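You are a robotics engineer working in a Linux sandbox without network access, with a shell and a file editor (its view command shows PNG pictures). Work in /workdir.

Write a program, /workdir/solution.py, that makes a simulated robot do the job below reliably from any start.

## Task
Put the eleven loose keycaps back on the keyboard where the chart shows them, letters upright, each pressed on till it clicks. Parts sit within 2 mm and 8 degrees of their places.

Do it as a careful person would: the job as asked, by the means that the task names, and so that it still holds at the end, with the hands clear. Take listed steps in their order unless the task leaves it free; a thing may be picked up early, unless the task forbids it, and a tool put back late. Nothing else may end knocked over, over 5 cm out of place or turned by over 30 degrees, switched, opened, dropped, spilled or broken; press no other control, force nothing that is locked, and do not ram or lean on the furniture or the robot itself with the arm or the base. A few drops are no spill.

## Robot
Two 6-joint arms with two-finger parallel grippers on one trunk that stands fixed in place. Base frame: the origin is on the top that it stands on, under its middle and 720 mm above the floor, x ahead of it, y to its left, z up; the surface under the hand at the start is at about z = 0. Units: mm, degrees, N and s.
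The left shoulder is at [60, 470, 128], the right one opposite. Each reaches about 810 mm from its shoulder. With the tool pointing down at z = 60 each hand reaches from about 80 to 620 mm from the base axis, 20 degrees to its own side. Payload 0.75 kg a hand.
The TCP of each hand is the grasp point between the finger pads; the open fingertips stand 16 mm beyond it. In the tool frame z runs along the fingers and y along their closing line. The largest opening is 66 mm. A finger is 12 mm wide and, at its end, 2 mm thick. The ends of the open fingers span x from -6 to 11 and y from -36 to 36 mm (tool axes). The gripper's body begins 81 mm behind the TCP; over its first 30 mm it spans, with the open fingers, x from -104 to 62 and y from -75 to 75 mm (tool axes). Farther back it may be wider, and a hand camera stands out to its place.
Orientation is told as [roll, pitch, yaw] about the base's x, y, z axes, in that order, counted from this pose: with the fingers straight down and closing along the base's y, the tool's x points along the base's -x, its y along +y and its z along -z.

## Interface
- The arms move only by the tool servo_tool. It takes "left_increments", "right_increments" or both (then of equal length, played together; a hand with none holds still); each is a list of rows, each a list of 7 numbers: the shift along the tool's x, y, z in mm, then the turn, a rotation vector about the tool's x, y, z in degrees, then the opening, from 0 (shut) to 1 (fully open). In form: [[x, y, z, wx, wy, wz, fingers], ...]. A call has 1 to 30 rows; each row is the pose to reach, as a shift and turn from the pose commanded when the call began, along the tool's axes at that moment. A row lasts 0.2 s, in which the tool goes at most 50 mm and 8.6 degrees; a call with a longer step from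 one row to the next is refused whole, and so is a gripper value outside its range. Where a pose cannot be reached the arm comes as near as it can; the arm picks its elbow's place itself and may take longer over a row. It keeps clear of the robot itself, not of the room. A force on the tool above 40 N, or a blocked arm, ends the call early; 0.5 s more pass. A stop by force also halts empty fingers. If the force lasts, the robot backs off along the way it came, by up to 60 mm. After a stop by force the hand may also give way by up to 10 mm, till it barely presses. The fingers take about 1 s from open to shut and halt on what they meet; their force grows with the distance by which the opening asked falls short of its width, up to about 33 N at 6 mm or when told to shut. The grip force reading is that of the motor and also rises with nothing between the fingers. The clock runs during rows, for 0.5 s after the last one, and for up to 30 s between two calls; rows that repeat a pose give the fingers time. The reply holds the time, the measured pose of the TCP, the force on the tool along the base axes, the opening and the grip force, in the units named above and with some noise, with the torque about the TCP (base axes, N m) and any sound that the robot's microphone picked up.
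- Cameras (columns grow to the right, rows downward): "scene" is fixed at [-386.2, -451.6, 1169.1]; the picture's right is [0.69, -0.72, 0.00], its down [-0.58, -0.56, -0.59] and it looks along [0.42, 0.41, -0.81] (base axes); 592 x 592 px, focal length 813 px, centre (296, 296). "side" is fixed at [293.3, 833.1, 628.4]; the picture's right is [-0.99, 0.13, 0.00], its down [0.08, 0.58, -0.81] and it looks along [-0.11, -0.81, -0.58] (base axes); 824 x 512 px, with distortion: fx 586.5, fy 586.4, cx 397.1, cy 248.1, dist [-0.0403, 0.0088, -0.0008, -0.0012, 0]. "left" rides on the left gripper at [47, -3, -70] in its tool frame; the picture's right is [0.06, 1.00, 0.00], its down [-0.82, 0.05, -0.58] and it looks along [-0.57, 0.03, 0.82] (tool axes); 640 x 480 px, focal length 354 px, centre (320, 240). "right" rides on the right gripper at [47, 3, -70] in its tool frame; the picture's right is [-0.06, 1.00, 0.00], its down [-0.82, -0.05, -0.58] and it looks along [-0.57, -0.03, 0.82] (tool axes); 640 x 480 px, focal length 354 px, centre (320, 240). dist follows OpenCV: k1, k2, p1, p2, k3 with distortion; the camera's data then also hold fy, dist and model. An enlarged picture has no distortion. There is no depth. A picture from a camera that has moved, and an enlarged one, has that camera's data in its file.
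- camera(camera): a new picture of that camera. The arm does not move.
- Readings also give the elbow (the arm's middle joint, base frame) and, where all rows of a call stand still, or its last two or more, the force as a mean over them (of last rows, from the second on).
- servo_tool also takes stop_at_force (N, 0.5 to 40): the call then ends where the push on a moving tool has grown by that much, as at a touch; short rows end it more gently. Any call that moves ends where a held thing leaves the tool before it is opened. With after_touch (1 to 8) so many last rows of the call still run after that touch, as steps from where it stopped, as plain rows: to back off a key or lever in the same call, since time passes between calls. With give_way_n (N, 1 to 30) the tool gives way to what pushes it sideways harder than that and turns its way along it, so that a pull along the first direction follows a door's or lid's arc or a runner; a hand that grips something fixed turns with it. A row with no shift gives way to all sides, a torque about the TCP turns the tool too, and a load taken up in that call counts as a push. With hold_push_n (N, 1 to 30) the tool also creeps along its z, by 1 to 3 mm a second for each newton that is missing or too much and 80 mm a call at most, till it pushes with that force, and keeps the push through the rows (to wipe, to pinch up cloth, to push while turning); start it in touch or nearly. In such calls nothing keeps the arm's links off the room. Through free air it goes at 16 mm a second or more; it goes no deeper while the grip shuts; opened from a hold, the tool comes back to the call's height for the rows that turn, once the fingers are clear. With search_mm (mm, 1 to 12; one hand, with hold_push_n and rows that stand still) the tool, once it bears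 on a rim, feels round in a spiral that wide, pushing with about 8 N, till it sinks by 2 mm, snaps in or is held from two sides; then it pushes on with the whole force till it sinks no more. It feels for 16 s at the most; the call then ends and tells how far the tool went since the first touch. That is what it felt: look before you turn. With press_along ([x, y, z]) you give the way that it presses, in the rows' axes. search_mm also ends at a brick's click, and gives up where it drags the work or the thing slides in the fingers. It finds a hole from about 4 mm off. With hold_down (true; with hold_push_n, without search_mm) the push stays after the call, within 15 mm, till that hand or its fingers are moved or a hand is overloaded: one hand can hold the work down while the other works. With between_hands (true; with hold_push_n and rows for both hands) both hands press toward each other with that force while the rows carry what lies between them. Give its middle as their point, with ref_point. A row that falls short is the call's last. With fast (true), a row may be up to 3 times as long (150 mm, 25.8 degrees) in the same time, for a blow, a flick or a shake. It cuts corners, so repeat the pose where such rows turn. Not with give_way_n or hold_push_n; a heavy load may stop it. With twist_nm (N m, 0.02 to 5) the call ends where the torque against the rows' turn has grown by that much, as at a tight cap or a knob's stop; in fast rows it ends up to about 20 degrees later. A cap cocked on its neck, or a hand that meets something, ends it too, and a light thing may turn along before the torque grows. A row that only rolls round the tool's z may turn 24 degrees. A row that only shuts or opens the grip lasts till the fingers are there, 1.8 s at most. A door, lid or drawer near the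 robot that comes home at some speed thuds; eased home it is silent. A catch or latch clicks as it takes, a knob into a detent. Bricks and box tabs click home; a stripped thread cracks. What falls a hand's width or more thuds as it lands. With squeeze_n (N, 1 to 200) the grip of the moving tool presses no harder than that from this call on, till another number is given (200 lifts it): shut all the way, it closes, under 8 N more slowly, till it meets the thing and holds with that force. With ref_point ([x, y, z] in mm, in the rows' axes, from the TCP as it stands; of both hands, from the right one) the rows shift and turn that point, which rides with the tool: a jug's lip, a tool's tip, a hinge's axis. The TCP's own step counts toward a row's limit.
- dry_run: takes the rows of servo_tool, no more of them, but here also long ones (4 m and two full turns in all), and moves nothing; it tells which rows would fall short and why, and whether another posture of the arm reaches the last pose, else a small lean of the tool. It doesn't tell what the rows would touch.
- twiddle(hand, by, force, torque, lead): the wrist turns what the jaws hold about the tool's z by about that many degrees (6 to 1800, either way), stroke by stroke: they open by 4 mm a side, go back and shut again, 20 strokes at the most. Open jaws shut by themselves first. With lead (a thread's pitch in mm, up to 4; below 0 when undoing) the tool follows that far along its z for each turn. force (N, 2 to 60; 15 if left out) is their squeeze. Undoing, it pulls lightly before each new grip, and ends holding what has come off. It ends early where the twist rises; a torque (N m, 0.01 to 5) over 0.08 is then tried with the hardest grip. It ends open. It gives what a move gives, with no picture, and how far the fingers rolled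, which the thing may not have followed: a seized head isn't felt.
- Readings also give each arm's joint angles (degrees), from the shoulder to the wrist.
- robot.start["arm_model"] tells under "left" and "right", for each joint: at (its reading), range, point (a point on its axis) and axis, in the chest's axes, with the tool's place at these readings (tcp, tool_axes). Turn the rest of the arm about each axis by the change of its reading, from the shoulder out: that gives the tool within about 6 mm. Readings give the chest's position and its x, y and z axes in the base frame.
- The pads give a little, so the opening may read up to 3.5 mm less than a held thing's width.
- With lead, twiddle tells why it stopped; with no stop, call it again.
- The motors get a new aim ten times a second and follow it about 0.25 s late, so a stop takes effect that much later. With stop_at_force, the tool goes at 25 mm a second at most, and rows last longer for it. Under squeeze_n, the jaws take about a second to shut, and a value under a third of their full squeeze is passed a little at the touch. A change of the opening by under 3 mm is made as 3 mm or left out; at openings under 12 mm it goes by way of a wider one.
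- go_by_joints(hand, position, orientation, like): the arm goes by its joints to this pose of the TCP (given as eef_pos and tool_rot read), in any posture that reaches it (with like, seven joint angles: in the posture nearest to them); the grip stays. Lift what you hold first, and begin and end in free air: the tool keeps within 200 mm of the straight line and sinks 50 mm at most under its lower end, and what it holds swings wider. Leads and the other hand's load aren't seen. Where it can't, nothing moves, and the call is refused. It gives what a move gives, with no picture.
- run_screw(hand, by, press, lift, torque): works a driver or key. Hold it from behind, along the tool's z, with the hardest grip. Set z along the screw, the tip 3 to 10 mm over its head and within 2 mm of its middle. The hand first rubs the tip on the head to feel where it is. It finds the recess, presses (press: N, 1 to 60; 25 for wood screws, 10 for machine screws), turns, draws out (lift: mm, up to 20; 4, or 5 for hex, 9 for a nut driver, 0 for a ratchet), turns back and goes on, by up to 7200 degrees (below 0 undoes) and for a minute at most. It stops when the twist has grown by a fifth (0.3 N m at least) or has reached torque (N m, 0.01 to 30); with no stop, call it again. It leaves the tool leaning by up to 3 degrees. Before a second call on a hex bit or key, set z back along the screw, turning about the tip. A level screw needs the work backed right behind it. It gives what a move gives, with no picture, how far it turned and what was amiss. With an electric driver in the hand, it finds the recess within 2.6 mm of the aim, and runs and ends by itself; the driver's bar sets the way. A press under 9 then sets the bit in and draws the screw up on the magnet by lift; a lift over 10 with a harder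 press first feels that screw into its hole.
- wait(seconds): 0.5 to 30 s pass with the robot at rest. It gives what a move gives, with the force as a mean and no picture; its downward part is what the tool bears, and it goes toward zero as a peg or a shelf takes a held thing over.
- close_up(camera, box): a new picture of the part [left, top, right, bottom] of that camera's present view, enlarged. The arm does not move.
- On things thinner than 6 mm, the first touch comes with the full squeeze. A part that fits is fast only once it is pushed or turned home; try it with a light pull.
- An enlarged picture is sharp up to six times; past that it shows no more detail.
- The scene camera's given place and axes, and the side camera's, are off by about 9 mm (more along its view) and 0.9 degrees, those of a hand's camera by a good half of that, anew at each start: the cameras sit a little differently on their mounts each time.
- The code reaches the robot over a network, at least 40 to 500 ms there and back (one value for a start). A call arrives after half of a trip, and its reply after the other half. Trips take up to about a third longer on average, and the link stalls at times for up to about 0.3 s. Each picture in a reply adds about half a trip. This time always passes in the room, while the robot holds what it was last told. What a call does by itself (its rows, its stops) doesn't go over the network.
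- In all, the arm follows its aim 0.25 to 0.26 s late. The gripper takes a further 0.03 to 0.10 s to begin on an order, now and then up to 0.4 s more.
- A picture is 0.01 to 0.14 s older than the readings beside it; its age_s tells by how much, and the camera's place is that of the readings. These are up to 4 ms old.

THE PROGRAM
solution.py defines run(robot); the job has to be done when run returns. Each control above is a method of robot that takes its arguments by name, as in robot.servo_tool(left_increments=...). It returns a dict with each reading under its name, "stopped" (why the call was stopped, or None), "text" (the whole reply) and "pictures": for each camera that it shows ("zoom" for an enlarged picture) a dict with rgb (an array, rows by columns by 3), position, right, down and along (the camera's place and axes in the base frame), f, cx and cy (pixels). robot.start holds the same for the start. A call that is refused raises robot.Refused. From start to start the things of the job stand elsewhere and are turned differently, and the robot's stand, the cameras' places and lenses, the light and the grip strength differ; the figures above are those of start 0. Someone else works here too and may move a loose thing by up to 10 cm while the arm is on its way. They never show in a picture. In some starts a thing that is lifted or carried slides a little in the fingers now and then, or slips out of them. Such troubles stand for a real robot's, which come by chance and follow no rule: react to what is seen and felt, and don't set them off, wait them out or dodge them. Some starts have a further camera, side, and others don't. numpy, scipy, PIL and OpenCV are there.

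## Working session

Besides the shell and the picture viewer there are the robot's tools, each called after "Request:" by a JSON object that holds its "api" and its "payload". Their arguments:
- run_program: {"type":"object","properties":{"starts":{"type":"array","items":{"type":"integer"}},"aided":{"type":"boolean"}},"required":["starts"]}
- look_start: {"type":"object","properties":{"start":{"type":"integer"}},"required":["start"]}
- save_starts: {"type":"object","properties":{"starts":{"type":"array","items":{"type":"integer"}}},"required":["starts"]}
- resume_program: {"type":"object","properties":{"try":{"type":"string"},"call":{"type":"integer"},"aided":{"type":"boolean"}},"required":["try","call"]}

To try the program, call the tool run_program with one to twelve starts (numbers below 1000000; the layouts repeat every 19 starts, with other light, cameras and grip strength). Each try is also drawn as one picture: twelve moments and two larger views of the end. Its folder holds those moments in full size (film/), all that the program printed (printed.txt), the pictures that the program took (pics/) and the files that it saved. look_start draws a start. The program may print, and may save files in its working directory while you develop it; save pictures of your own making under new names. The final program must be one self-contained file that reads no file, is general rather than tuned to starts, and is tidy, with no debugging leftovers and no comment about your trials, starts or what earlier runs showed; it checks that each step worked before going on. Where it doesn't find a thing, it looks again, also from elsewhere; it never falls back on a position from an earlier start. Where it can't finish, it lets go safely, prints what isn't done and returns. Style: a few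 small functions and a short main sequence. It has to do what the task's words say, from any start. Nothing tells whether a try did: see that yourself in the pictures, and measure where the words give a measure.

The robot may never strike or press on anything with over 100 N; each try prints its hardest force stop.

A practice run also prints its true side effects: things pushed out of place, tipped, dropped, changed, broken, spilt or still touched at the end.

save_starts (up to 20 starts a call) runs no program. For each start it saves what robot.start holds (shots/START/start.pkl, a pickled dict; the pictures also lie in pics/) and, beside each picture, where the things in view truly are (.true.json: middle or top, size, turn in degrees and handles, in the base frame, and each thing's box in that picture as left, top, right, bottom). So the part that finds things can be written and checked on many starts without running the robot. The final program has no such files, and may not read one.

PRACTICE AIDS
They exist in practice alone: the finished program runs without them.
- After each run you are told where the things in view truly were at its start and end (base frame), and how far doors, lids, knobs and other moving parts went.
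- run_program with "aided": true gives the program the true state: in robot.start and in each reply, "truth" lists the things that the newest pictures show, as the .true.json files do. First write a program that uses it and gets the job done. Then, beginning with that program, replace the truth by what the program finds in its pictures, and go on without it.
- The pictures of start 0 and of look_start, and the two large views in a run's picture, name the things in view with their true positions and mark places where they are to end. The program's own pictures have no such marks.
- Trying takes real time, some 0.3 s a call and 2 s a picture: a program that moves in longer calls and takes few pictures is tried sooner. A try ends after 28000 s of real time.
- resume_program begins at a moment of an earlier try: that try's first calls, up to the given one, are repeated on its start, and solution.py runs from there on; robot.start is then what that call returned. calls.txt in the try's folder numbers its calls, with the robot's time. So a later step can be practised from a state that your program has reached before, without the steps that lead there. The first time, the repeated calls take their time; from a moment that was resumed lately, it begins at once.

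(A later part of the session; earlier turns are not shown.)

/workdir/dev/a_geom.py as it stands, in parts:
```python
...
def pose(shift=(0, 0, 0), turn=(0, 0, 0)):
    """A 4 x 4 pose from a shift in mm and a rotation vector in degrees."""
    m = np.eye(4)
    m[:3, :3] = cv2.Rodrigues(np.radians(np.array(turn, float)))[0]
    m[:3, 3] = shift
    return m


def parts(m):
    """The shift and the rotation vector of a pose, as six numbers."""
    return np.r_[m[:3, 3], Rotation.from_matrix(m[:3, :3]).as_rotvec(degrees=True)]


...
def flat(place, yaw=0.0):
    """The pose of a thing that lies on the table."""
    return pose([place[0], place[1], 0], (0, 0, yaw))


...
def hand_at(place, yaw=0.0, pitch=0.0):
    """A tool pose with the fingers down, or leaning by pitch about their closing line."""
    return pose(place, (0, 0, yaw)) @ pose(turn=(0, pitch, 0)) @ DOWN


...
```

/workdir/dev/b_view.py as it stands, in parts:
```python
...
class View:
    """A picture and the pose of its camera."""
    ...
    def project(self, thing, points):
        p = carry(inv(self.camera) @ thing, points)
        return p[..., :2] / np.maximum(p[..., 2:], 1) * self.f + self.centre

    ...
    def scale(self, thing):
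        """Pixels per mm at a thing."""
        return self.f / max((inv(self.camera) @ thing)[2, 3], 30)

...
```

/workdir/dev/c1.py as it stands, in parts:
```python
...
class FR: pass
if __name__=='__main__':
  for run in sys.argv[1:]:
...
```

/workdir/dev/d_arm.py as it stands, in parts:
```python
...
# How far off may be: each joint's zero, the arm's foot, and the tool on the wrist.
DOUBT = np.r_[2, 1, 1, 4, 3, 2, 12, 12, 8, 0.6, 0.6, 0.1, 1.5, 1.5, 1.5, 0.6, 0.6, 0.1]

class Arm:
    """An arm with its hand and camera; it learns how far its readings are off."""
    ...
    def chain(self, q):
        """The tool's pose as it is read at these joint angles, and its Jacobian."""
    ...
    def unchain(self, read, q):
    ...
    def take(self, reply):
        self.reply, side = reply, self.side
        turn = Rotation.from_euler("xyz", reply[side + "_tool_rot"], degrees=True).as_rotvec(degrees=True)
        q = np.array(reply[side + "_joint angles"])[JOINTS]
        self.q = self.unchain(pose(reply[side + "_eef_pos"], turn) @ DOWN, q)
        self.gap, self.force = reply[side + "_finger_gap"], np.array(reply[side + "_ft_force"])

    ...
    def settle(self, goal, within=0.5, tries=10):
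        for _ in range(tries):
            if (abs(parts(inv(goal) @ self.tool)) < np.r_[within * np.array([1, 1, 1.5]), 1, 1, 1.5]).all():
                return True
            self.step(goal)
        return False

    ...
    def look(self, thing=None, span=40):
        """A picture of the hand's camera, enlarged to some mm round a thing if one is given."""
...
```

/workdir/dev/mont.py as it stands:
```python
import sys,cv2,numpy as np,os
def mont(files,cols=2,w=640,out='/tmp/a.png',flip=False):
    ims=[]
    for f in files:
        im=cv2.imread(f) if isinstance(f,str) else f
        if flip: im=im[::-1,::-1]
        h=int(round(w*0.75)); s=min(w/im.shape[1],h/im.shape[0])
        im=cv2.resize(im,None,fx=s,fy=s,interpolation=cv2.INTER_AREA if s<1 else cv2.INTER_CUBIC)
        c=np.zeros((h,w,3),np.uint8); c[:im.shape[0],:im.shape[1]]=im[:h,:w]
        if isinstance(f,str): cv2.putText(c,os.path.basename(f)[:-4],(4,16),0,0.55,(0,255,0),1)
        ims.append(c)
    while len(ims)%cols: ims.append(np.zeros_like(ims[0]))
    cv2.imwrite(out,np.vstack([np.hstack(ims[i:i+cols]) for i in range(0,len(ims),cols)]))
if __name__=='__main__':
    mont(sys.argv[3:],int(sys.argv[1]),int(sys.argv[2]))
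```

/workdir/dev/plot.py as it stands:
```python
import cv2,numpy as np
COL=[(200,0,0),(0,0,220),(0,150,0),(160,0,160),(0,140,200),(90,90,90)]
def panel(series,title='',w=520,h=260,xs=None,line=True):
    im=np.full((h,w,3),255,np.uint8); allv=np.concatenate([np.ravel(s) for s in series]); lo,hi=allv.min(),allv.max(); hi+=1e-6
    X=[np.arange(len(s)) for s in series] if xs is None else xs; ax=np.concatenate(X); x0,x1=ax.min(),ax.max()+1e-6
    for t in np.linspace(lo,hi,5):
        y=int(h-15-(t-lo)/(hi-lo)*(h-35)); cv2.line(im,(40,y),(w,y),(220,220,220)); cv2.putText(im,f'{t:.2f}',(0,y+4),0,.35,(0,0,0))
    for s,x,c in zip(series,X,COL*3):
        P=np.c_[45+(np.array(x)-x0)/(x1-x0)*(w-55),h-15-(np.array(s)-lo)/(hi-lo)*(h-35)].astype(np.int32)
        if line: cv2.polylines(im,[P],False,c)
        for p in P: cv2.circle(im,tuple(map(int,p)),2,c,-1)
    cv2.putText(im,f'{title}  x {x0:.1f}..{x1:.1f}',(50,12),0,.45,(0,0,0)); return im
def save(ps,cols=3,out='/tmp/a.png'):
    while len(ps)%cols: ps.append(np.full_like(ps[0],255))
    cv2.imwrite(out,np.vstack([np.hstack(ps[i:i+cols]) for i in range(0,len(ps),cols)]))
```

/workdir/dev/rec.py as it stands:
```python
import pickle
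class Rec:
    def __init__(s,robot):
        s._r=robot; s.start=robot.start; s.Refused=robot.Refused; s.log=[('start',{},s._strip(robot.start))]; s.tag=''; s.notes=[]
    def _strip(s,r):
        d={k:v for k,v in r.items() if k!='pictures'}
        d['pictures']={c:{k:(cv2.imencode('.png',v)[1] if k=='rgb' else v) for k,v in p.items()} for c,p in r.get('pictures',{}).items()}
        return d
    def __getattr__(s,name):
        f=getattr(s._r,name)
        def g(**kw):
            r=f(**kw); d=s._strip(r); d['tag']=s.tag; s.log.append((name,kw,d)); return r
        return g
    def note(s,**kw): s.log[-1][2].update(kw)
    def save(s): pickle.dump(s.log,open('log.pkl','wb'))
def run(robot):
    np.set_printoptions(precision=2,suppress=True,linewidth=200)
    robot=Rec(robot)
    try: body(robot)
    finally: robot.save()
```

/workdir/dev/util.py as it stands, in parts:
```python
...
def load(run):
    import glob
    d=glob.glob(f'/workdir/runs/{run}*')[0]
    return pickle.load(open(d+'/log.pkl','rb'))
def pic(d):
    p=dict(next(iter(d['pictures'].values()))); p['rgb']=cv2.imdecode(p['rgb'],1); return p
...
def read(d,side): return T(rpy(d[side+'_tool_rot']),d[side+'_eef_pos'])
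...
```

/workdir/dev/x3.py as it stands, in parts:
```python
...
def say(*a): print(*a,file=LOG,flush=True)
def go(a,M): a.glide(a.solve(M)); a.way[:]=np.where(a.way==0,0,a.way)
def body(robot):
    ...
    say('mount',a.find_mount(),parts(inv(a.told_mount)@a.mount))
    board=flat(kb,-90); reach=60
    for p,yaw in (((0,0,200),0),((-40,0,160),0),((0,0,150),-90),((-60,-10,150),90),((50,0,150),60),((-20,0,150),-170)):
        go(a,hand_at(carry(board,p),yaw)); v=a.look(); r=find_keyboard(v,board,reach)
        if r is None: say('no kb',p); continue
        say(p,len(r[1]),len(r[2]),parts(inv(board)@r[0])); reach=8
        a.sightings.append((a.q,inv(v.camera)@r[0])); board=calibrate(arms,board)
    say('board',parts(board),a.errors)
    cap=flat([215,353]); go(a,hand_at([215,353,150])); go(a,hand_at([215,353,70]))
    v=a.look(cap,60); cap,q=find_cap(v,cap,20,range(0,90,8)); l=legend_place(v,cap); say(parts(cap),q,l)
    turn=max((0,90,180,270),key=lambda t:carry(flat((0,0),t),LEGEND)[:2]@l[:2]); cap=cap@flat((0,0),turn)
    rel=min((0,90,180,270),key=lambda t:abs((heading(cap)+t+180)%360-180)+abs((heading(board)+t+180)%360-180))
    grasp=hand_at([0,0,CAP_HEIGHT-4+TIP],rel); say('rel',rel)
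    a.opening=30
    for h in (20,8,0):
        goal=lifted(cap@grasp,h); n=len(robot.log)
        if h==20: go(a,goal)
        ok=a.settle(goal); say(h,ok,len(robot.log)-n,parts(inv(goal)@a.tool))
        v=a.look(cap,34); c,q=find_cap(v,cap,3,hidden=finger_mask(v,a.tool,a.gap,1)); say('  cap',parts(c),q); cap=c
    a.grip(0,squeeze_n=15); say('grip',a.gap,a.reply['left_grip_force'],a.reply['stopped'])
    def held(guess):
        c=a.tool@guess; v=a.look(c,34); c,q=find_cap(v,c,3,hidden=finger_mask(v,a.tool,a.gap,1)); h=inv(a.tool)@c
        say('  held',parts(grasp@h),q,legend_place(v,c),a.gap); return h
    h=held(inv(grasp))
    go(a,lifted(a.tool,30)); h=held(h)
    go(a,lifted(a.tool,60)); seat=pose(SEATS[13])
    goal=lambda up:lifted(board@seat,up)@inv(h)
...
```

Request:
{"api": "run_program", "payload": {"starts": [0], "aided": true}}

```text
start 0: the program ran to its end; ended at 134 s after 105 calls; force stops 0; side effects: none; picture: runs/006_start0/film.png
truly, at the start (base frame, mm): keycap middle [238.0, -261.0, 5.0], turned -15.0 degrees; keycap middle [533.0, 345.0, 5.0], turned 143.0 degrees; keycap middle [215.0, 353.0, 5.0], turned -26.0 degrees; keycap middle [337.0, -146.0, 5.0], turned -107.0 degrees; keycap middle [432.0, -283.0, 5.0], turned -132.0 degrees; keycap middle [392.0, 332.0, 5.0], turned -7.0 degrees; keycap middle [290.0, -240.0, 5.0], turned -65.0 degrees; keycap middle [226.0, 142.0, 5.0], turned 149.0 degrees; keycap middle [137.0, 195.0, 5.0], turned -28.0 degrees; keycap middle [347.0, -260.0, 5.0], turned 89.0 degrees; keycap middle [179.0, -144.0, 5.0], turned 128.0 degrees; keyboard middle [342.0, 40.0, 16.0], turned -90.0 degrees; layout chart middle [512.0, 49.0, 89.0], turned -98.0 degrees
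truly, at the end (base frame, mm): keycap middle [238.0, -261.0, 5.0], turned -15.0 degrees; keycap middle [533.0, 345.0, 5.0], turned 143.0 degrees; keycap middle [284.0, 373.0, 5.0], turned -28.0 degrees; keycap middle [337.0, -146.0, 5.0], turned -107.0 degrees; keycap middle [432.0, -283.0, 5.0], turned -132.0 degrees; keycap middle [392.0, 332.0, 5.0], turned -7.0 degrees; keycap middle [290.0, -240.0, 5.0], turned -65.0 degrees; keycap middle [226.0, 142.0, 5.0], turned 149.0 degrees; keycap middle [137.0, 195.0, 5.0], turned -28.0 degrees; keycap middle [347.0, -260.0, 5.0], turned 89.0 degrees; keycap middle [179.0, -144.0, 5.0], turned 128.0 degrees; keyboard middle [343.0, 39.0, 16.0], turned -90.0 degrees; layout chart middle [512.0, 49.0, 89.0], turned -98.0 degrees
```

```bash
cd /workdir/runs/006_start0; cat out.txt; ls pics | wc -l; ls pics | head -50 | tr '\n' ' '
```

```text
mount True [ 1.14 -0.93  7.21  0.04  0.28 -0.26]
(0, 0, 200) 25 11 [ 4.88  0.11  0.89 -0.72 -0.9   0.66]
(-40, 0, 160) 24 10 [-0.16  0.19 -0.12 -0.04 -0.01 -0.14]
(0, 0, 150) 16 3 [ 3.02 -2.84 -0.25  0.22  0.17 -0.05]
(-60, -10, 150) 12 7 [-0.38  0.22  0.52  0.4  -0.25  0.01]
(50, 0, 150) 25 6 [-0.05  0.61 -0.28  0.16 -0.07  0.05]
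(-20, 0, 150) 19 10 [ 0.27  0.05 -0.08  0.3   0.07 -0.03]
board [341.99  41.08   0.     0.     0.   -89.64] [ 0.   -0.05  0.15 -0.71  0.45 -0.41  0.   -0.   -0.57 -0.01 -0.03 -0.    3.05 -0.23  0.   -0.13 -0.3   0.  ]
[214.27 353.44   0.24  -0.11  -0.07  64.13] 0.9573170731707317 [1.23 1.03 9.5 ]
rel 90
20 True 2 [-0.02  0.41  0.41  0.05 -0.14 -0.21]
  cap [218.29 354.1    1.4   -0.03  -0.11 -27.13] 0.08092485549132948
8 True 2 [ 0.19 -0.07  0.63  0.02  0.11  0.66]
  cap [220.37 352.39  -2.55  -0.02  -0.11 -28.35] 0.12138728323699421
0 False 10 [ 0.14  0.82  0.93 -0.29 -0.25  0.48]
  cap [224.08 351.9   -2.24  -0.01  -0.09 -25.3 ] 0.16091954022988506
grip 0.0 19.3 None
  held [ 1.09  0.76  2.83 -0.09  0.1  -0.92] 0.0625 None 0.0
  held [-0.9   2.76  3.36 -0.16  0.12 -0.87] 0.07142857142857142 None 0.0
30 True 4 [ 0.19  0.35  0.4  -0.28  0.12  0.05]
  kb 17 9 [ 0.27  0.13 -0.23  0.03  0.1  -0.05]
  held [-3.83  2.08  6.1  -0.17  0.13  0.03] 0.5192307692307693 None 0.0
  off [-3.38 -0.93 32.43 -0.19  0.16  0.84]
14 True 9 [ 0.14 -0.08 -0.26 -0.09 -0.23 -0.06]
  kb 15 9 [ 0.16  0.12 -0.05 -0.03 -0.01  0.01]
  held [-3.92  0.12  3.61 -0.2   0.15  0.03] 0.696969696969697 None 0.0
  off [ 0.39 -2.21 12.25  0.23  0.09  0.01]
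9 True 6 [-0.45 -0.05  0.74 -0.11  0.08  0.04]
  kb 14 8 [ 0.03 -0.08  0.39  0.01 -0.01 -0.02]
  held [-3.72 -2.28  7.   -0.21  0.15  0.19] 0.6911764705882353 None 0.0
  off [ 0.35 -1.68 11.59 -0.15  0.11  0.06]
6 True 3 [ 0.28 -0.23 -0.34 -0.02  0.01 -0.13]
  kb 12 7 [ 0.02  0.14 -0.35 -0.01  0.01 -0.01]
  held [-5.22 -3.91  4.18 -0.22  0.14  0.02] 0.7261904761904762 None 0.0
  off [-0.93 -1.65  3.92  0.    0.04 -0.02]
0 [-0.87 -0.07  2.68  0.    0.    0.07] [-4.3  4.5 -0.3] None []
  held [-8.14 -4.85  2.77 -0.23  0.2  -0.24] 0.6373626373626373 None 0.0
  off [-3.57 -0.64  1.37 -0.04  0.1  -0.21]
1 [ 0.06 -1.19 -0.88 -0.21 -0.17 -0.2 ] [-5.   5.4  0. ] None []
  held [-10.23  -2.64  -0.38  -0.23   0.29  -0.19] 0.7362637362637363 None 0.0
  off [-2.01  1.3  -3.89 -0.24 -0.01 -0.21]
2 [-2.24  0.95 -4.39 -0.19  0.14 -0.26] [-8.  10.1  3.4] None []
  held [-10.08  -2.64  -0.02  -0.25   0.36  -0.14] 0.7333333333333333 None 0.0
  off [-2.    1.31 -3.9  -0.22  0.2  -0.22]
3 [-2.07  0.99 -4.06 -0.19  0.21 -0.2 ] [-7.1 10.9  6.4] None []
  held [-10.07  -2.66   0.08  -0.27   0.45  -0.04] 0.7191011235955056 [-1.34  2.43  9.5 ] 0.0
  off [-2.02  0.88 -3.85 -0.25  0.33 -0.13]
4 [-2.02  1.07 -4.01 -0.21  0.3  -0.1 ] [-7.6  9.8 13.9] None []
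  held [-10.07  -2.71   0.21  -0.29   0.58   0.04] 0.7415730337078652 None 0.0
  off [-1.99  1.22 -3.71 -0.26  0.46 -0.1 ]
5 [-2.11  1.4  -3.88 -0.22  0.43 -0.02] [-7.3 10.3 14.6] None []
  held [-10.08  -2.71   0.22  -0.31   0.7    0.02] 0.7415730337078652 None 0.0
  off [-1.99  1.23 -3.72 -0.27  0.58 -0.12]
6 [-2.09  1.32 -4.12 -0.15  0.45 -0.04] [-6.5  9.8 18.7] None []
  held [-10.04  -2.75   0.48  -0.35   0.81   0.07] 0.7528089887640449 None 0.0
  off [-1.98  1.17 -3.66 -0.25  0.63 -0.04]
7 [-1.93  0.98 -3.93 -0.24  0.59  0.04] [-9.2 13.3 19.2] None []
  held [-10.05  -2.8    0.59  -0.38   0.94   0.11] 0.7865168539325843 None 0.0
  off [-1.99  1.12 -3.46 -0.26  0.75 -0.01]
8 [-1.82  0.93 -3.89 -0.09  0.63  0.08] [-7.4 11.3 21.9] None []
  held [-9.98 -2.8   0.87 -0.41  1.05  0.06] 0.7752808988764045 None 0.0
  off [-1.97  1.11 -3.4  -0.09  0.7  -0.04]
2.5
90
000_left.json 000_left.png 000_right.json 000_right.png 000_scene.json 000_scene.png 000_side.json 000_side.png 004_left.json 004_left.png 006_left.json 006_left.png 009_left.json 009_left.png 011_left.json 011_left.png 015_left.json 015_left.png 017_left.json 017_left.png 021_left.json 021_left.png 025_zoom.json 025_zoom.png 029_zoom.json 029_zoom.png 032_zoom.json 032_zoom.png 045_zoom.json 045_zoom.png 048_zoom.json 048_zoom.png 050_zoom.json 050_zoom.png 060_left.json 060_left.png 061_zoom.json 061_zoom.png 073_left.json 073_left.png 074_zoom.json 074_zoom.png 082_left.json 082_left.png 083_zoom.json 083_zoom.png 088_left.json 088_left.png 089_zoom.json 089_zoom.png 
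```

```bash
cd /workdir/runs/006_start0/pics; python3 ../../../dev/mont.py 3 500 025_zoom.png 029_zoom.png 045_zoom.png 060_left.png 088_left.png $(ls *zoom.png | tail -2 | head -1)
```

```text
(no output)
```

View /tmp/a.png

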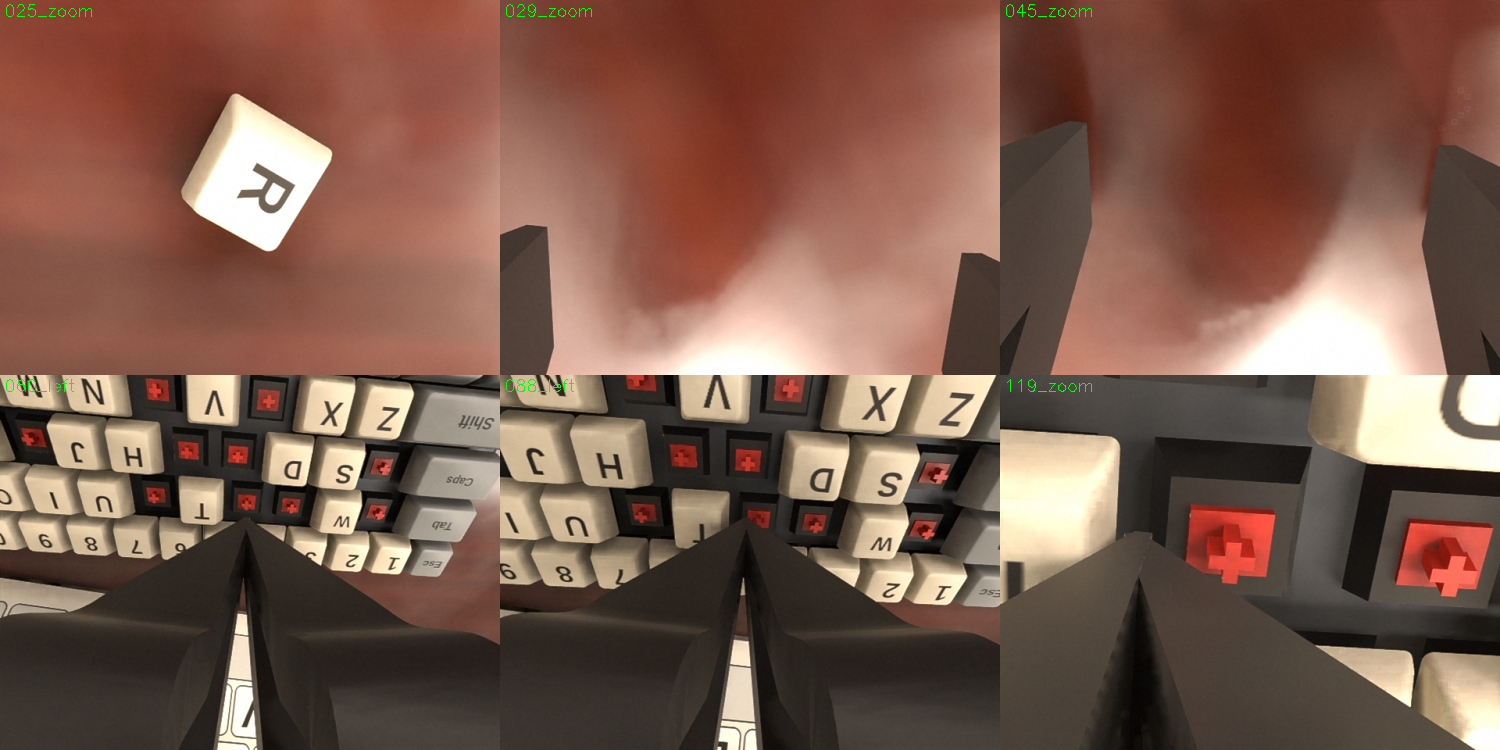

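```bash
cd /workdir/dev; python3 - <<'E'
s=open('x3.py').read()
s=s.replace("""    cap=flat([215,353]); go(a,hand_at([215,353,150])); go(a,hand_at([215,353,70]))
""","""    go(a,hand_at([215,353,150])); go(a,hand_at([215,353,70])); go(a,hand_at([215,353,40])); a.settle(hand_at([215,353,35])); go(a,hand_at([215,353,150])); a.look()
    p=min([t['centre'][:2] for t in robot.log[-1][2]['truth'] if t['name']=='keycap'],key=lambda c:norm(np.subtract(c,[215,353]))); say(p)
    cap=flat(p); go(a,hand_at([*p,70]))
""")
s=s.replace("say('  cap',parts(c),q); cap=c","say('  cap',parts(c),q); cap=c; assert q>0.6")
open('x3.py','w').write(s)
E
sed -i 's/0.6, 0.6, 0.1, 1.5, 1.5, 1.5, 0.6/0.6, 0.6, 0.1, 4, 1.5, 1.5, 0.6/' d_arm.py
cat a_geom.py b_view.py c_find.py d_arm.py rec.py x3.py > ../solution.py
```

```text
(no output)
```

Request:
{"api": "run_program", "payload": {"starts": [0], "aided": true}}

```text
start 0: the program ran to its end; ended at 166 s after 136 calls; force stops 0; side effects: none; picture: runs/007_start0/film.png
truly, at the start (base frame, mm): keycap middle [238.0, -261.0, 5.0], turned -15.0 degrees; keycap middle [533.0, 345.0, 5.0], turned 143.0 degrees; keycap middle [215.0, 353.0, 5.0], turned -26.0 degrees; keycap middle [337.0, -146.0, 5.0], turned -107.0 degrees; keycap middle [432.0, -283.0, 5.0], turned -132.0 degrees; keycap middle [392.0, 332.0, 5.0], turned -7.0 degrees; keycap middle [290.0, -240.0, 5.0], turned -65.0 degrees; keycap middle [226.0, 142.0, 5.0], turned 149.0 degrees; keycap middle [137.0, 195.0, 5.0], turned -28.0 degrees; keycap middle [347.0, -260.0, 5.0], turned 89.0 degrees; keycap middle [179.0, -144.0, 5.0], turned 128.0 degrees; keyboard middle [342.0, 40.0, 16.0], turned -90.0 degrees; layout chart middle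 [512.0, 49.0, 89.0], turned -98.0 degrees
truly, at the end (base frame, mm): keycap middle [238.0, -261.0, 5.0], turned -15.0 degrees; keycap middle [533.0, 345.0, 5.0], turned 143.0 degrees; keycap middle [362.0, 87.0, 28.0], turned -91.0 degrees; keycap middle [337.0, -146.0, 5.0], turned -107.0 degrees; keycap middle [432.0, -283.0, 5.0], turned -132.0 degrees; keycap middle [392.0, 332.0, 5.0], turned -7.0 degrees; keycap middle [290.0, -240.0, 5.0], turned -65.0 degrees; keycap middle [226.0, 142.0, 5.0], turned 149.0 degrees; keycap middle [137.0, 195.0, 5.0], turned -28.0 degrees; keycap middle [347.0, -260.0, 5.0], turned 89.0 degrees; keycap middle [179.0, -144.0, 5.0], turned 128.0 degrees; keyboard middle [342.0, 39.0, 16.0], turned -90.0 degrees; layout chart middle [512.0, 49.0, 89.0], turned -98.0 degrees
```

```bash
cd /workdir/runs/007_start0; tail -n +8 out.txt; ls pics | grep png | tr '\n' ' '
```

```text
board [342.44  40.17   0.     0.     0.   -89.78] [-0.    0.04  0.16 -0.67  0.25 -0.55 -0.    0.    0.28  0.05 -0.02  0.    3.27 -0.29 -0.02 -0.12 -0.35  0.  ]
[215.0, 353.0]
[214.2  352.72   0.8   -0.12  -0.06  64.02] 0.9451219512195121 [1.23 1.05 9.5 ]
rel 90
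20 True 8 [ 0.08 -0.34  0.58  0.01  0.09  0.  ]
  cap [214.45 353.02   0.73   0.07  -0.12 -25.91] 0.8959537572254336
8 False 10 [-0.85 -0.88 -1.41  0.23  0.11 -0.1 ]
  cap [214.3  352.93   0.76   0.18  -0.16 -25.92] 0.9080459770114943
0 True 2 [ 0.24 -0.44 -0.3   0.21 -0.06  0.1 ]
  cap [214.27 352.87   0.62   0.26  -0.15 -25.96] 0.9252873563218391
grip 14.0 12.4 None
  held [-0.06 -0.08 -1.19 -0.06  0.09  0.  ] 1.0 [-1.07  1.38  9.5 ] 14.0
  held [-0.06  0.03 -1.49 -0.14  0.21  0.02] 1.0 [-1.11  1.42  9.5 ] 14.0
30 False 10 [ 0.81  0.08  0.69 -0.23  0.13  0.14]
  kb 16 8 [ 0.21 -0.19 -0.11  0.09  0.08 -0.04]
  held [-0.03 -0.36 -0.71 -0.13  0.21  0.1 ] 0.9397590361445783 [-1.1   1.29  9.5 ] 14.0
  off [ 0.04 -0.97 30.2  -0.22  0.12 -0.08]
14 True 7 [-0.26  0.26 -0.6   0.06  0.32 -0.06]
  kb 13 7 [-0.15 -0.09  0.15 -0.02  0.01  0.01]
  held [-0.07 -0.12 -1.37 -0.16  0.24  0.13] 0.9879518072289156 [-1.1   1.41  9.5 ] 14.0
  off [ 0.39  0.73 14.66 -0.38 -0.05  0.  ]
9 False 10 [-0.9  -0.46 -1.25  0.13 -0.37  0.04]
  kb 12 8 [ 0.1   0.18 -0.26  0.09 -0.01 -0.01]
  held [-1.58 -0.06 -1.52 -0.17  0.24  0.1 ] 0.8588235294117647 [0.41 1.44 9.5 ] 14.0
  off [-0.72  1.15 10.31  0.27 -0.19 -0.11]
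6 False 10 [ 0.07  0.26 -1.06 -0.07  0.03  0.06]
  kb 13 8 [ 0.12 -0.18  0.03 -0.09  0.   -0.02]
  held [-0.06 -0.17 -1.29 -0.18  0.25  0.16] 1.0 [-1.1  1.4  9.5] 14.0
  off [ 1.31 -0.04  7.34  0.05  0.08  0.  ]
0 [ 0.26  0.55  7.49 -0.15 -0.12  0.13] [ 1.9 -2.7 -0.8] None []
  held [-1.73 -0.1  -1.46 -0.19  0.25  0.08] 0.7586206896551724 [0.57 1.42 9.5 ] 14.0
  off [-1.04  0.79  7.28 -0.14 -0.09 -0.03]
1 [-0.56 -0.99  5.19  0.06 -0.23  0.02] [ 3.8 -3.   0.1] None []
  held [-0.07 -0.19 -1.24 -0.19  0.25  0.17] 1.0 [-1.09  1.38  9.5 ] 14.0
  off [ 1.36 -0.61  5.57  0.02 -0.17  0.03]
2 [ 0.19  0.91  5.53  0.13 -0.22  0.2 ] [ 1.2 -1.1  0.1] None []
  held [-1.69 -0.16 -1.31 -0.19  0.24  0.1 ] 0.8275862068965517 [0.54 1.39 9.5 ] 14.0
  off [-1.31  1.13  5.6   0.09 -0.18  0.09]
3 [-1.8   0.91  4.79  0.1  -0.21  0.13] [ 2.8 -2.9  0.9] None []
  held [-0.05 -0.19 -1.24 -0.2   0.24  0.16] 1.0 [-1.1   1.38  9.5 ] 14.0
  off [ 0.13  1.05  5.08  0.1  -0.2   0.14]
4 [-0.07  1.02  4.74  0.18 -0.31  0.2 ] [ 0.7 -1.3  0.5] None []
  held [-0.06 -0.18 -1.26 -0.21  0.24  0.14] 0.9879518072289156 [-1.1   1.38  9.5 ] 14.0
  off [ 0.37  1.37  4.79  0.22 -0.28  0.11]
5 [ 0.15  1.55  4.08  0.32 -0.4   0.19] [ 1.3 -1.9  0.2] None []
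  held [-0.05 -0.19 -1.24 -0.21  0.24  0.15] 1.0 [-1.1   1.37  9.5 ] 14.0
  off [ 0.39  1.57  4.12  0.3  -0.39  0.12]
6 [ 0.67  1.44  3.45  0.42 -0.52  0.08] [ 0.6 -1.4  0.8] None []
  held [-0.06 -0.19 -1.25 -0.21  0.24  0.17] 1.0 [-1.1   1.37  9.5 ] 14.0
  off [ 0.96  1.72  3.12  0.4  -0.54  0.1 ]
7 [ 0.37  0.88  1.68  0.31 -0.53  0.11] [0.3 0.1 1.9] None []
  held [-0.05 -0.2  -1.24 -0.22  0.24  0.14] 1.0 [-1.1   1.37  9.5 ] 14.0
  off [ 0.34  0.43  1.78  0.33 -0.48  0.15]
8 [ 0.33  0.23  1.28  0.4  -0.53  0.2 ] [-2.4  2.   2.1] None []
  held [-0.07 -0.2  -1.25 -0.22  0.24  0.12] 1.0 [-1.1   1.38  9.5 ] 14.0
  off [ 0.38  0.46  1.35  0.34 -0.49  0.12]
18.0
000_left.png 000_right.png 000_scene.png 000_side.png 004_left.png 006_left.png 009_left.png 011_left.png 015_left.png 017_left.png 021_left.png 035_left.png 037_zoom.png 048_zoom.png 061_zoom.png 065_zoom.png 067_zoom.png 070_zoom.png 087_left.png 088_zoom.png 097_left.png 098_zoom.png 111_left.png 112_zoom.png 124_left.png 125_zoom.png 127_left.png 128_zoom.png 131_left.png 132_zoom.png 134_left.png 135_zoom.png 137_left.png 138_zoom.png 141_left.png 142_zoom.png 144_left.png 145_zoom.png 147_left.png 148_zoom.png 150_left.png 151_zoom.png 154_left.png 155_zoom.png 158_zoom.png 160_left.png 
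```

```bash
cd /workdir/runs/007_start0/pics; python3 ../../../dev/mont.py 3 520 065_zoom.png 067_zoom.png 128_zoom.png 154_left.png 155_zoom.png 158_zoom.png; tail -5 ../calls.txt | cut -c1-200
```

```text
132 162.5 s servo_tool
133 163.9 s servo_tool
134 164.2 s close_up
135 165.6 s servo_tool
136 165.9 s camera
```

View /tmp/a.png

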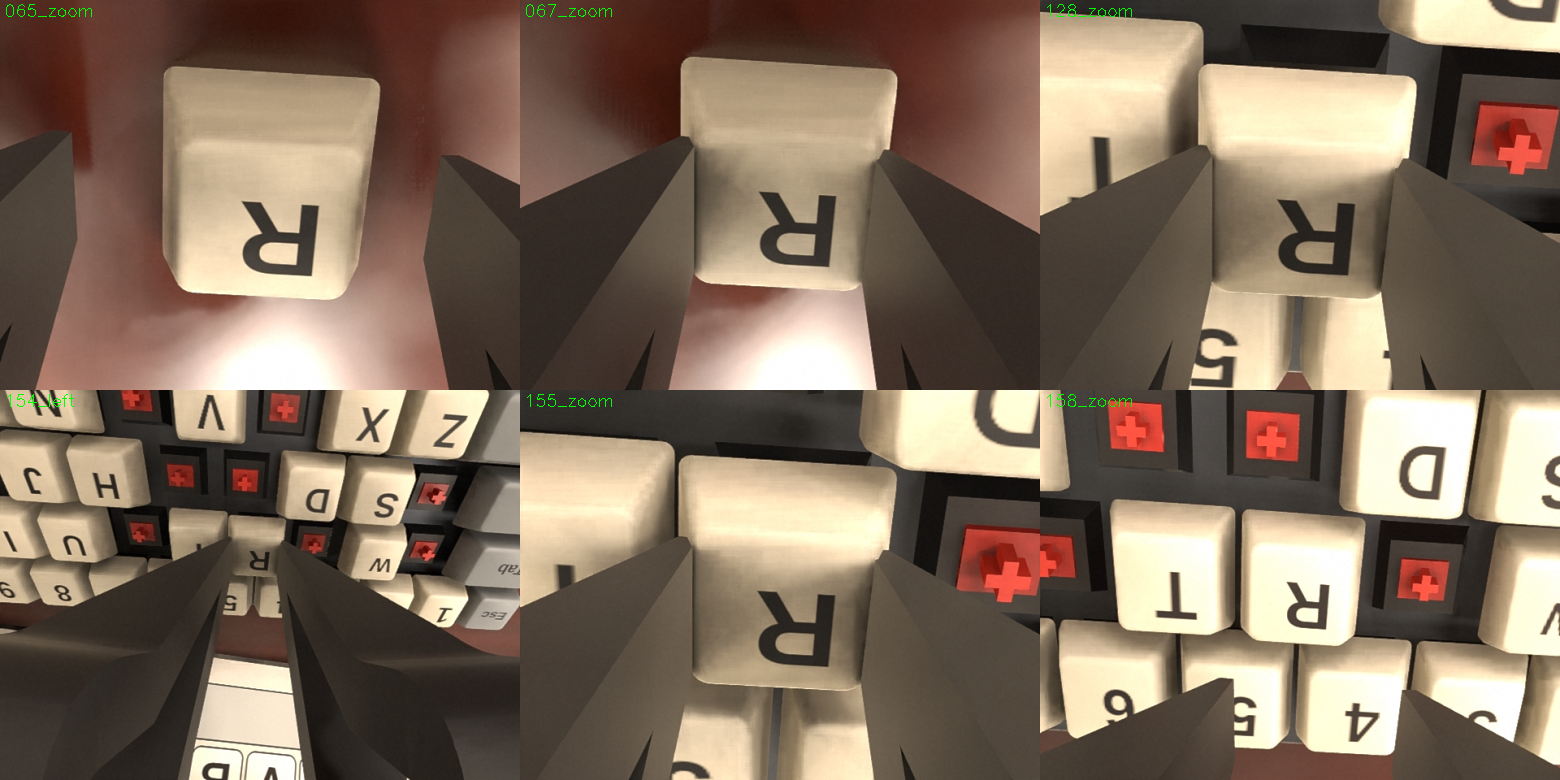

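```bash
cd /workdir/dev; cat > ../solution.py <<'E'
import numpy as np
def run(robot):
    f=open('out.txt','w')
    def show(r):
        extra=[l for l in r['text'].split('\n') if not l.startswith(('left_','right_','chest','clock','left joints'))]
        print(r['left_eef_pos'],r['left_tool_rot'],r['left_ft_force'],r['left_finger_gap'],r['stopped'],extra,[k for k in r if 'sound' in k],file=f,flush=True)
    print(list(robot.start),file=f)
    for i in range(12):
        show(robot.servo_tool(left_increments=[[0,0,2.5,0,0,0,0]]))
        if i%3==2: robot.close_up(camera='left',box=[230,120,430,270])
    show(robot.servo_tool(left_increments=[[0,0,-25,0,0,0,0]]))
    robot.close_up(camera='left',box=[230,120,430,270])
    show(robot.servo_tool(left_increments=[[0,0,0,0,0,0,18/66]]))
    show(robot.servo_tool(left_increments=[[0,0,-40,0,0,0,18/66]]))
    robot.close_up(camera='left',box=[230,80,430,230])
E
```

```text
(no output)
```

Request:
{"api": "resume_program", "payload": {"try": "007_start0", "call": 131, "aided": true}}

```text
start 0: the program ran to its end; ended at 181 s after 21 calls; force stops 1, the hardest at 44 N; side effects: none; picture: runs/008_start0/film.png
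truly, at the start (base frame, mm): keycap middle [238.0, -261.0, 5.0], turned -15.0 degrees; keycap middle [533.0, 345.0, 5.0], turned 143.0 degrees; keycap middle [215.0, 353.0, 5.0], turned -26.0 degrees; keycap middle [337.0, -146.0, 5.0], turned -107.0 degrees; keycap middle [432.0, -283.0, 5.0], turned -132.0 degrees; keycap middle [392.0, 332.0, 5.0], turned -7.0 degrees; keycap middle [290.0, -240.0, 5.0], turned -65.0 degrees; keycap middle [226.0, 142.0, 5.0], turned 149.0 degrees; keycap middle [137.0, 195.0, 5.0], turned -28.0 degrees; keycap middle [347.0, -260.0, 5.0], turned 89.0 degrees; keycap middle [179.0, -144.0, 5.0], turned 128.0 degrees; keyboard middle [342.0, 40.0, 16.0], turned -90.0 degrees; layout chart middle [512.0, 49.0, 89.0], turned -98.0 degrees
truly, at the end (base frame, mm): keycap middle [238.0, -261.0, 5.0], turned -15.0 degrees; keycap middle [533.0, 345.0, 5.0], turned 143.0 degrees; keycap middle [357.0, 90.0, 27.0], turned -89.0 degrees; keycap middle [337.0, -146.0, 5.0], turned -107.0 degrees; keycap middle [432.0, -283.0, 5.0], turned -132.0 degrees; keycap middle [392.0, 332.0, 5.0], turned -7.0 degrees; keycap middle [290.0, -240.0, 5.0], turned -65.0 degrees; keycap middle [226.0, 142.0, 5.0], turned 149.0 degrees; keycap middle [137.0, 195.0, 5.0], turned -28.0 degrees; keycap middle [347.0, -260.0, 5.0], turned 89.0 degrees; keycap middle [179.0, -144.0, 5.0], turned 128.0 degrees; keyboard middle [339.0, 42.0, 16.0], turned -89.0 degrees; layout chart middle [512.0, 49.0, 89.0], turned -98.0 degrees
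```

```bash
cd /workdir/runs/008*; cat out.txt; cd pics;  python3 ../../../dev/mont.py 3 520 $(ls *zoom.png | tail -6)
```

```text
['stopped', 'text', 'clock', 'left_eef_pos', 'left_tool_rot', 'left_ft_force', 'left_wrist_torque', 'left_finger_gap', 'left_grip_force', 'left_joint angles', 'left_elbow', 'right_eef_pos', 'right_tool_rot', 'right_ft_force', 'right_wrist_torque', 'right_finger_gap', 'right_grip_force', 'right_joint angles', 'right_elbow', 'chest position', 'chest axes', '3.81 times; it has an f, cx and cy of its own', 'truth', 'pictures', 'arm_model']
[364.4, 85.0, 46.2] [-1.6, -0.1, 0.9] [-0.4, 1.1, 10.3] 13.8 None ['heard: snap'] []
[364.1, 85.3, 45.3] [-1.6, -0.1, 0.8] [-3.5, 4.0, 13.8] 14.0 None [] []
[364.3, 85.3, 45.0] [-1.6, -0.1, 0.8] [-4.0, 4.7, 15.1] 14.0 None [] []
[364.3, 85.4, 44.8] [-1.7, -0.2, 0.8] [-5.1, 6.1, 17.5] 14.0 None [] []
[364.5, 85.4, 44.3] [-1.8, -0.3, 0.8] [-6.0, 7.2, 20.3] 14.2 None [] []
[365.1, 85.4, 43.4] [-1.9, -0.4, 0.8] [-6.9, 9.1, 19.0] 14.5 None [] []
[365.2, 85.4, 43.3] [-2.1, -0.5, 0.7] [-7.8, 7.9, 25.5] 14.5 None [] []
[365.3, 85.3, 43.2] [-2.2, -0.6, 0.7] [-8.8, 10.0, 26.9] 14.5 None [] []
[365.3, 85.3, 43.1] [-2.2, -0.6, 0.7] [-9.7, 13.5, 31.9] 14.5 None [] []
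[365.4, 85.3, 43.1] [-2.3, -0.7, 0.7] [-10.7, 14.5, 35.2] 14.5 None [] []
[365.4, 85.4, 43.4] [-2.3, -0.7, 0.7] [-0.6, -0.9, 5.4] 14.5 stopped in row 1 (left hand): the force on the tool passed its limit at 44 N (the readings are from after the stop); the commanded pose is now the measured one ['stops so far: 1, the hardest at 44 N', 'stopped in row 1 (left hand): the force on the tool passed its limit at 44 N (the readings are from after the stop); the commanded pose is now the measured one'] []
[365.3, 85.4, 43.5] [-2.3, -0.7, 0.7] [-0.6, -1.5, 6.8] 14.5 None ['stops so far: 1, the hardest at 44 N'] []
[363.4, 87.7, 56.4] [-1.5, 0.1, 0.8] [0.2, -0.8, -2.4] 0.0 stopped in row 1 (left hand): the held thing left the tool; the commanded pose is now the measured one ['stops so far: 1, the hardest at 44 N', 'stopped in row 1 (left hand): the held thing left the tool; the commanded pose is now the measured one'] []
[363.5, 88.4, 56.1] [-1.4, 0.0, 0.7] [-0.6, 2.3, -0.1] 18.0 None ['stops so far: 1, the hardest at 44 N'] []
[362.2, 89.8, 85.9] [-0.5, 0.7, 0.7] [1.1, -1.4, -1.6] 18.0 None ['stops so far: 1, the hardest at 44 N'] []
```

```bash
cd /workdir/dev; cat > j4.py <<'E'
import util,sys
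for f in ('a_geom','b_view','c_find','d_arm'): exec(open(f+'.py').read())
from plot import *
class R: pass
L=util.load(sys.argv[1]); r=R(); r.start=dict(L[0][2]); r.start['pictures']={s:util.pic({'pictures':{s:L[0][2]['pictures'][s]}}) for s in ('left','right')}
a=Arm(r,'left'); aim=a.aim; A=[];Q=[]
for i,(n,k,d) in enumerate(L):
    if n=='servo_tool' and 'left_increments' in k:
        for row in k['left_increments']: aim2=a.unchain(a.chain(aim)[0]@pose(row[:3],row[3:6]),aim2 if row is not k['left_increments'][0] else aim)
        aim=aim2; a.take(d); A.append(aim);Q.append(a.q)
A=np.array(A);Q=np.array(Q); ps=[]
s=slice(int(sys.argv[2]),int(sys.argv[3]))
for j in range(6):
    m=np.convolve(np.pad(Q[s,j],4,'edge'),np.ones(9)/9,'valid')*0+np.median(Q[s,j])
    ps.append(panel([A[s,j]-m,Q[s,j]-m],f'joint {j} aim(blue) q(red)'))
save(ps); print(len(A))
E
python3 j4.py 007 59 96
```

```text
93
```

View /tmp/a.png

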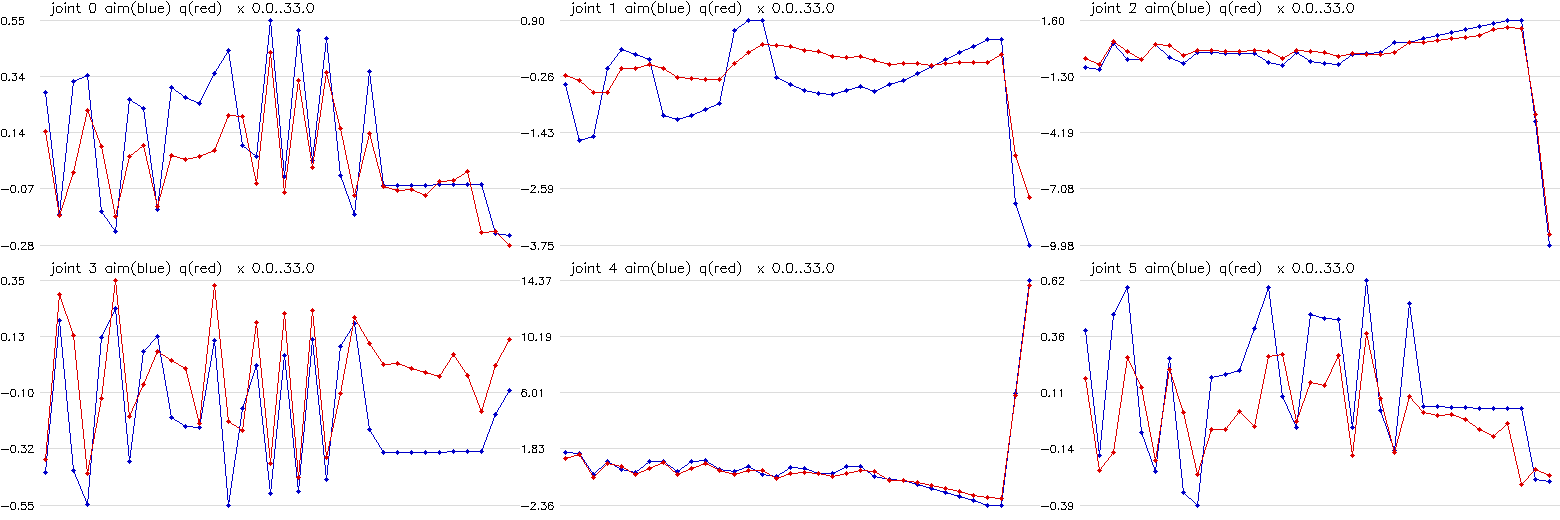

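```bash
cd /workdir/dev; cat plot.py; cat > j5.py <<'E'
import util,sys
for f in ('a_geom','b_view','c_find','d_arm'): exec(open(f+'.py').read())
class R: pass
def trace(run,side='left'):
    L=util.load(run); r=R(); r.start=dict(L[0][2]); r.start['pictures']={s:util.pic({'pictures':{s:L[0][2]['pictures'][s]}}) for s in ('left','right')}
    a=Arm(r,side); aim=a.aim; A=[];Q=[];T=[]
    for i,(n,k,d) in enumerate(L):
        if n=='servo_tool' and side+'_increments' in k:
            aim2=aim
            for row in k[side+'_increments']: aim2=a.unchain(a.chain(aim)[0]@pose(row[:3],row[3:6]),aim2)
            aim=aim2; a.take(d); A.append(aim);Q.append(a.q);T.append(d['tag'])
            if d['stopped']: aim=a.q
    return np.array(A),np.array(Q),np.array(T)
def scatter(sets,title,lim):
    im=np.full((380,500,3),255,np.uint8); P=lambda x,y:(int(250+x/lim*240),int(190-y/lim*240))
    for g in np.arange(-2,2.01,.2 if lim<1.5 else .5):
        cv2.line(im,P(g,-9),P(g,9),(225,)*3 if abs(g)>1e-6 else (0,0,0)); cv2.line(im,P(-9,g),P(9,g),(225,)*3 if abs(g)>1e-6 else (0,0,0))
    cv2.line(im,P(-2,-2),P(2,2),(150,150,150))
    for (x,y),c in zip(sets,[(200,0,0),(0,0,220),(0,150,0),(0,160,200)]):
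        for a,b in zip(x,y): cv2.circle(im,P(a,b),2,c,-1)
    cv2.putText(im,title,(5,15),0,.5,(0,0,0)); return im
if __name__=='__main__':
    D=[]
    for run,s in (('007',slice(44,91)),('006',slice(28,54))):
        A,Q,T=trace(run); E=(A[1:]-Q[:-1])[s]; dq=np.diff(Q,axis=0)[s]; D.append((E,dq))
    ims=[scatter([(E[:,j],dq[:,j]) for E,dq in D],f'joint {j}: dq vs aim-q',2 if j in(1,2) else 1) for j in range(6)]
    cv2.imwrite('/tmp/a.png',np.vstack([np.hstack(ims[:3]),np.hstack(ims[3:])]))
E
python3 j5.py
```

```text
import cv2,numpy as np
COL=[(200,0,0),(0,0,220),(0,150,0),(160,0,160),(0,140,200),(90,90,90)]
def panel(series,title='',w=520,h=260,xs=None,line=True):
    im=np.full((h,w,3),255,np.uint8); allv=np.concatenate([np.ravel(s) for s in series]); lo,hi=allv.min(),allv.max(); hi+=1e-6
    X=[np.arange(len(s)) for s in series] if xs is None else xs; ax=np.concatenate(X); x0,x1=ax.min(),ax.max()+1e-6
    for t in np.linspace(lo,hi,5):
        y=int(h-15-(t-lo)/(hi-lo)*(h-35)); cv2.line(im,(40,y),(w,y),(220,220,220)); cv2.putText(im,f'{t:.2f}',(0,y+4),0,.35,(0,0,0))
    for s,x,c in zip(series,X,COL*3):
        P=np.c_[45+(np.array(x)-x0)/(x1-x0)*(w-55),h-15-(np.array(s)-lo)/(hi-lo)*(h-35)].astype(np.int32)
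        if line: cv2.polylines(im,[P],False,c)
        for p in P: cv2.circle(im,tuple(map(int,p)),2,c,-1)
    cv2.putText(im,f'{title}  x {x0:.1f}..{x1:.1f}',(50,12),0,.45,(0,0,0)); return im
def save(ps,cols=3,out='/tmp/a.png'):
    while len(ps)%cols: ps.append(np.full_like(ps[0],255))
    cv2.imwrite(out,np.vstack([np.hstack(ps[i:i+cols]) for i in range(0,len(ps),cols)]))
```

View /tmp/a.png

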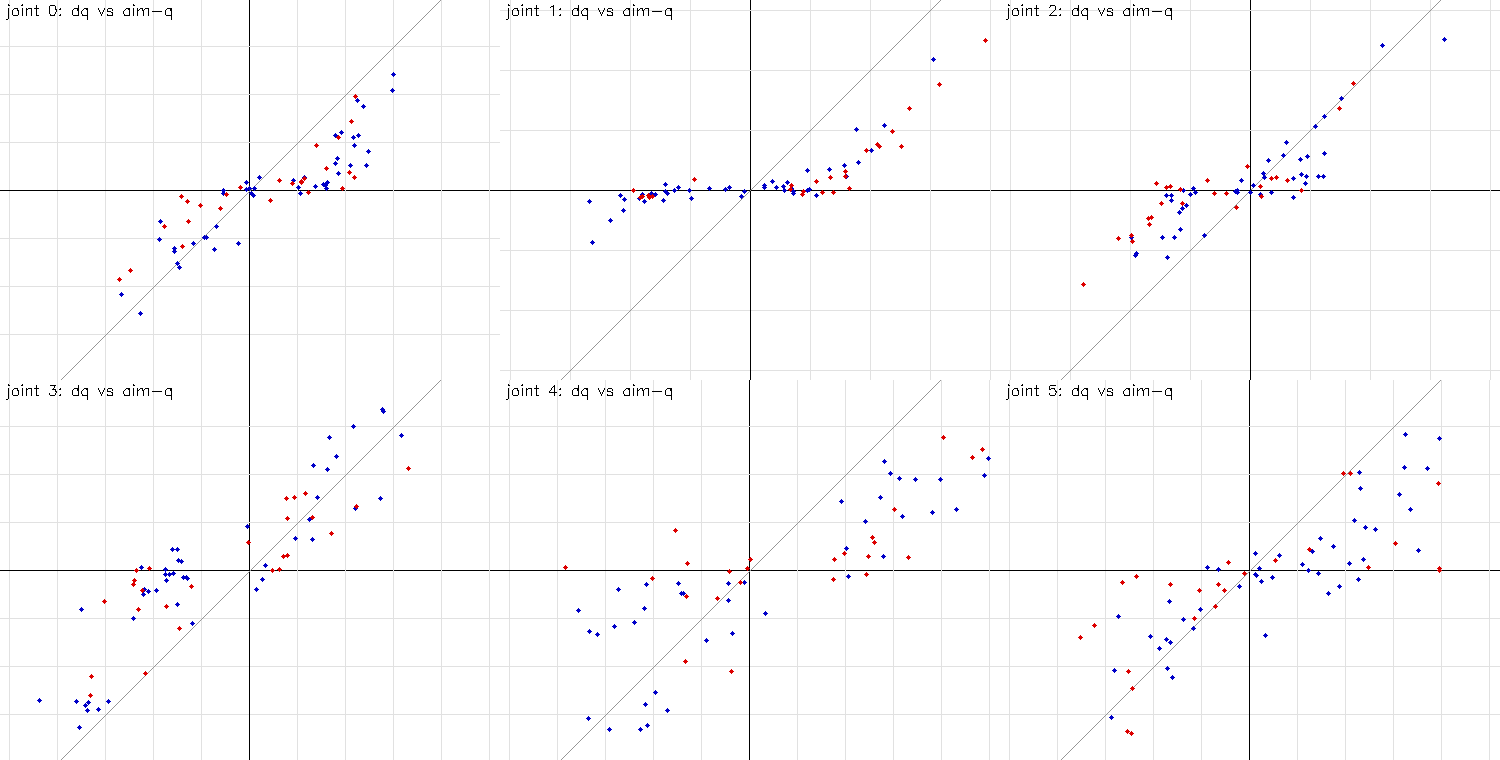

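```bash
cd /workdir/dev; cat > h1.py <<'E'
import util,pickle,sys,time,itertools
for f in ('a_geom','b_view','c_find','d_arm'): exec(open(f+'.py').read())
class R: pass
ims=[]
for n,cam in ((1,'scene'),(5,'scene'),(9,'scene'),(12,'scene'),(0,'side'),(1,'side')):
    r=R(); r.start=pickle.load(open(f'../shots/{n}/start.pkl','rb'))
    if cam not in r.start['pictures']: continue
    p=r.start['pictures'][cam]; v=View(p); a=Arm(r,'left'); b=Arm(r,'right')
    a=min((a,b),key=lambda x:-v.scale(x.tool))
    c=v.project(a.tool,[0,0,-100]); h=190*v.scale(a.tool); k=250/h
    im=cv2.warpAffine(p['rgb'][...,::-1],np.array([[k,0,250-k*c[0]],[0,k,250-k*c[1]]]),(500,500),flags=cv2.INTER_CUBIC)
    im=np.uint8(255*(im/255.)**0.6)
    for lo,hi,col in (((-104,-75,-111),(62,75,-81),(0,255,0)),((-6,-36,15),(11,36,16),(0,0,255))):
        P=np.array(list(itertools.product(*zip(lo,hi)))); U=(v.project(a.tool,P)-c)*k+250
        for i in range(8):
            for j in (1,2,4):
                if i&j: cv2.line(im,tuple(np.int32(U[i])),tuple(np.int32(U[i^j])),col,1)
    ims.append(im); print(n,cam,p['position'],a.side)
while len(ims)<6: ims.append(ims[0]*0)
cv2.imwrite('/tmp/a.png',np.vstack([np.hstack(ims[:3]),np.hstack(ims[3:])]))
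E
python3 h1.py
```

```text
1 scene [220.1 976.1 391.6] left
5 scene [465.9 865.7 302.9] left
9 scene [383.7 901.  313.3] left
12 scene [203.8 841.7 319. ] left
0 side [293.3 833.1 628.4] left
1 side [-421.6 -444.6  655.6] right
```

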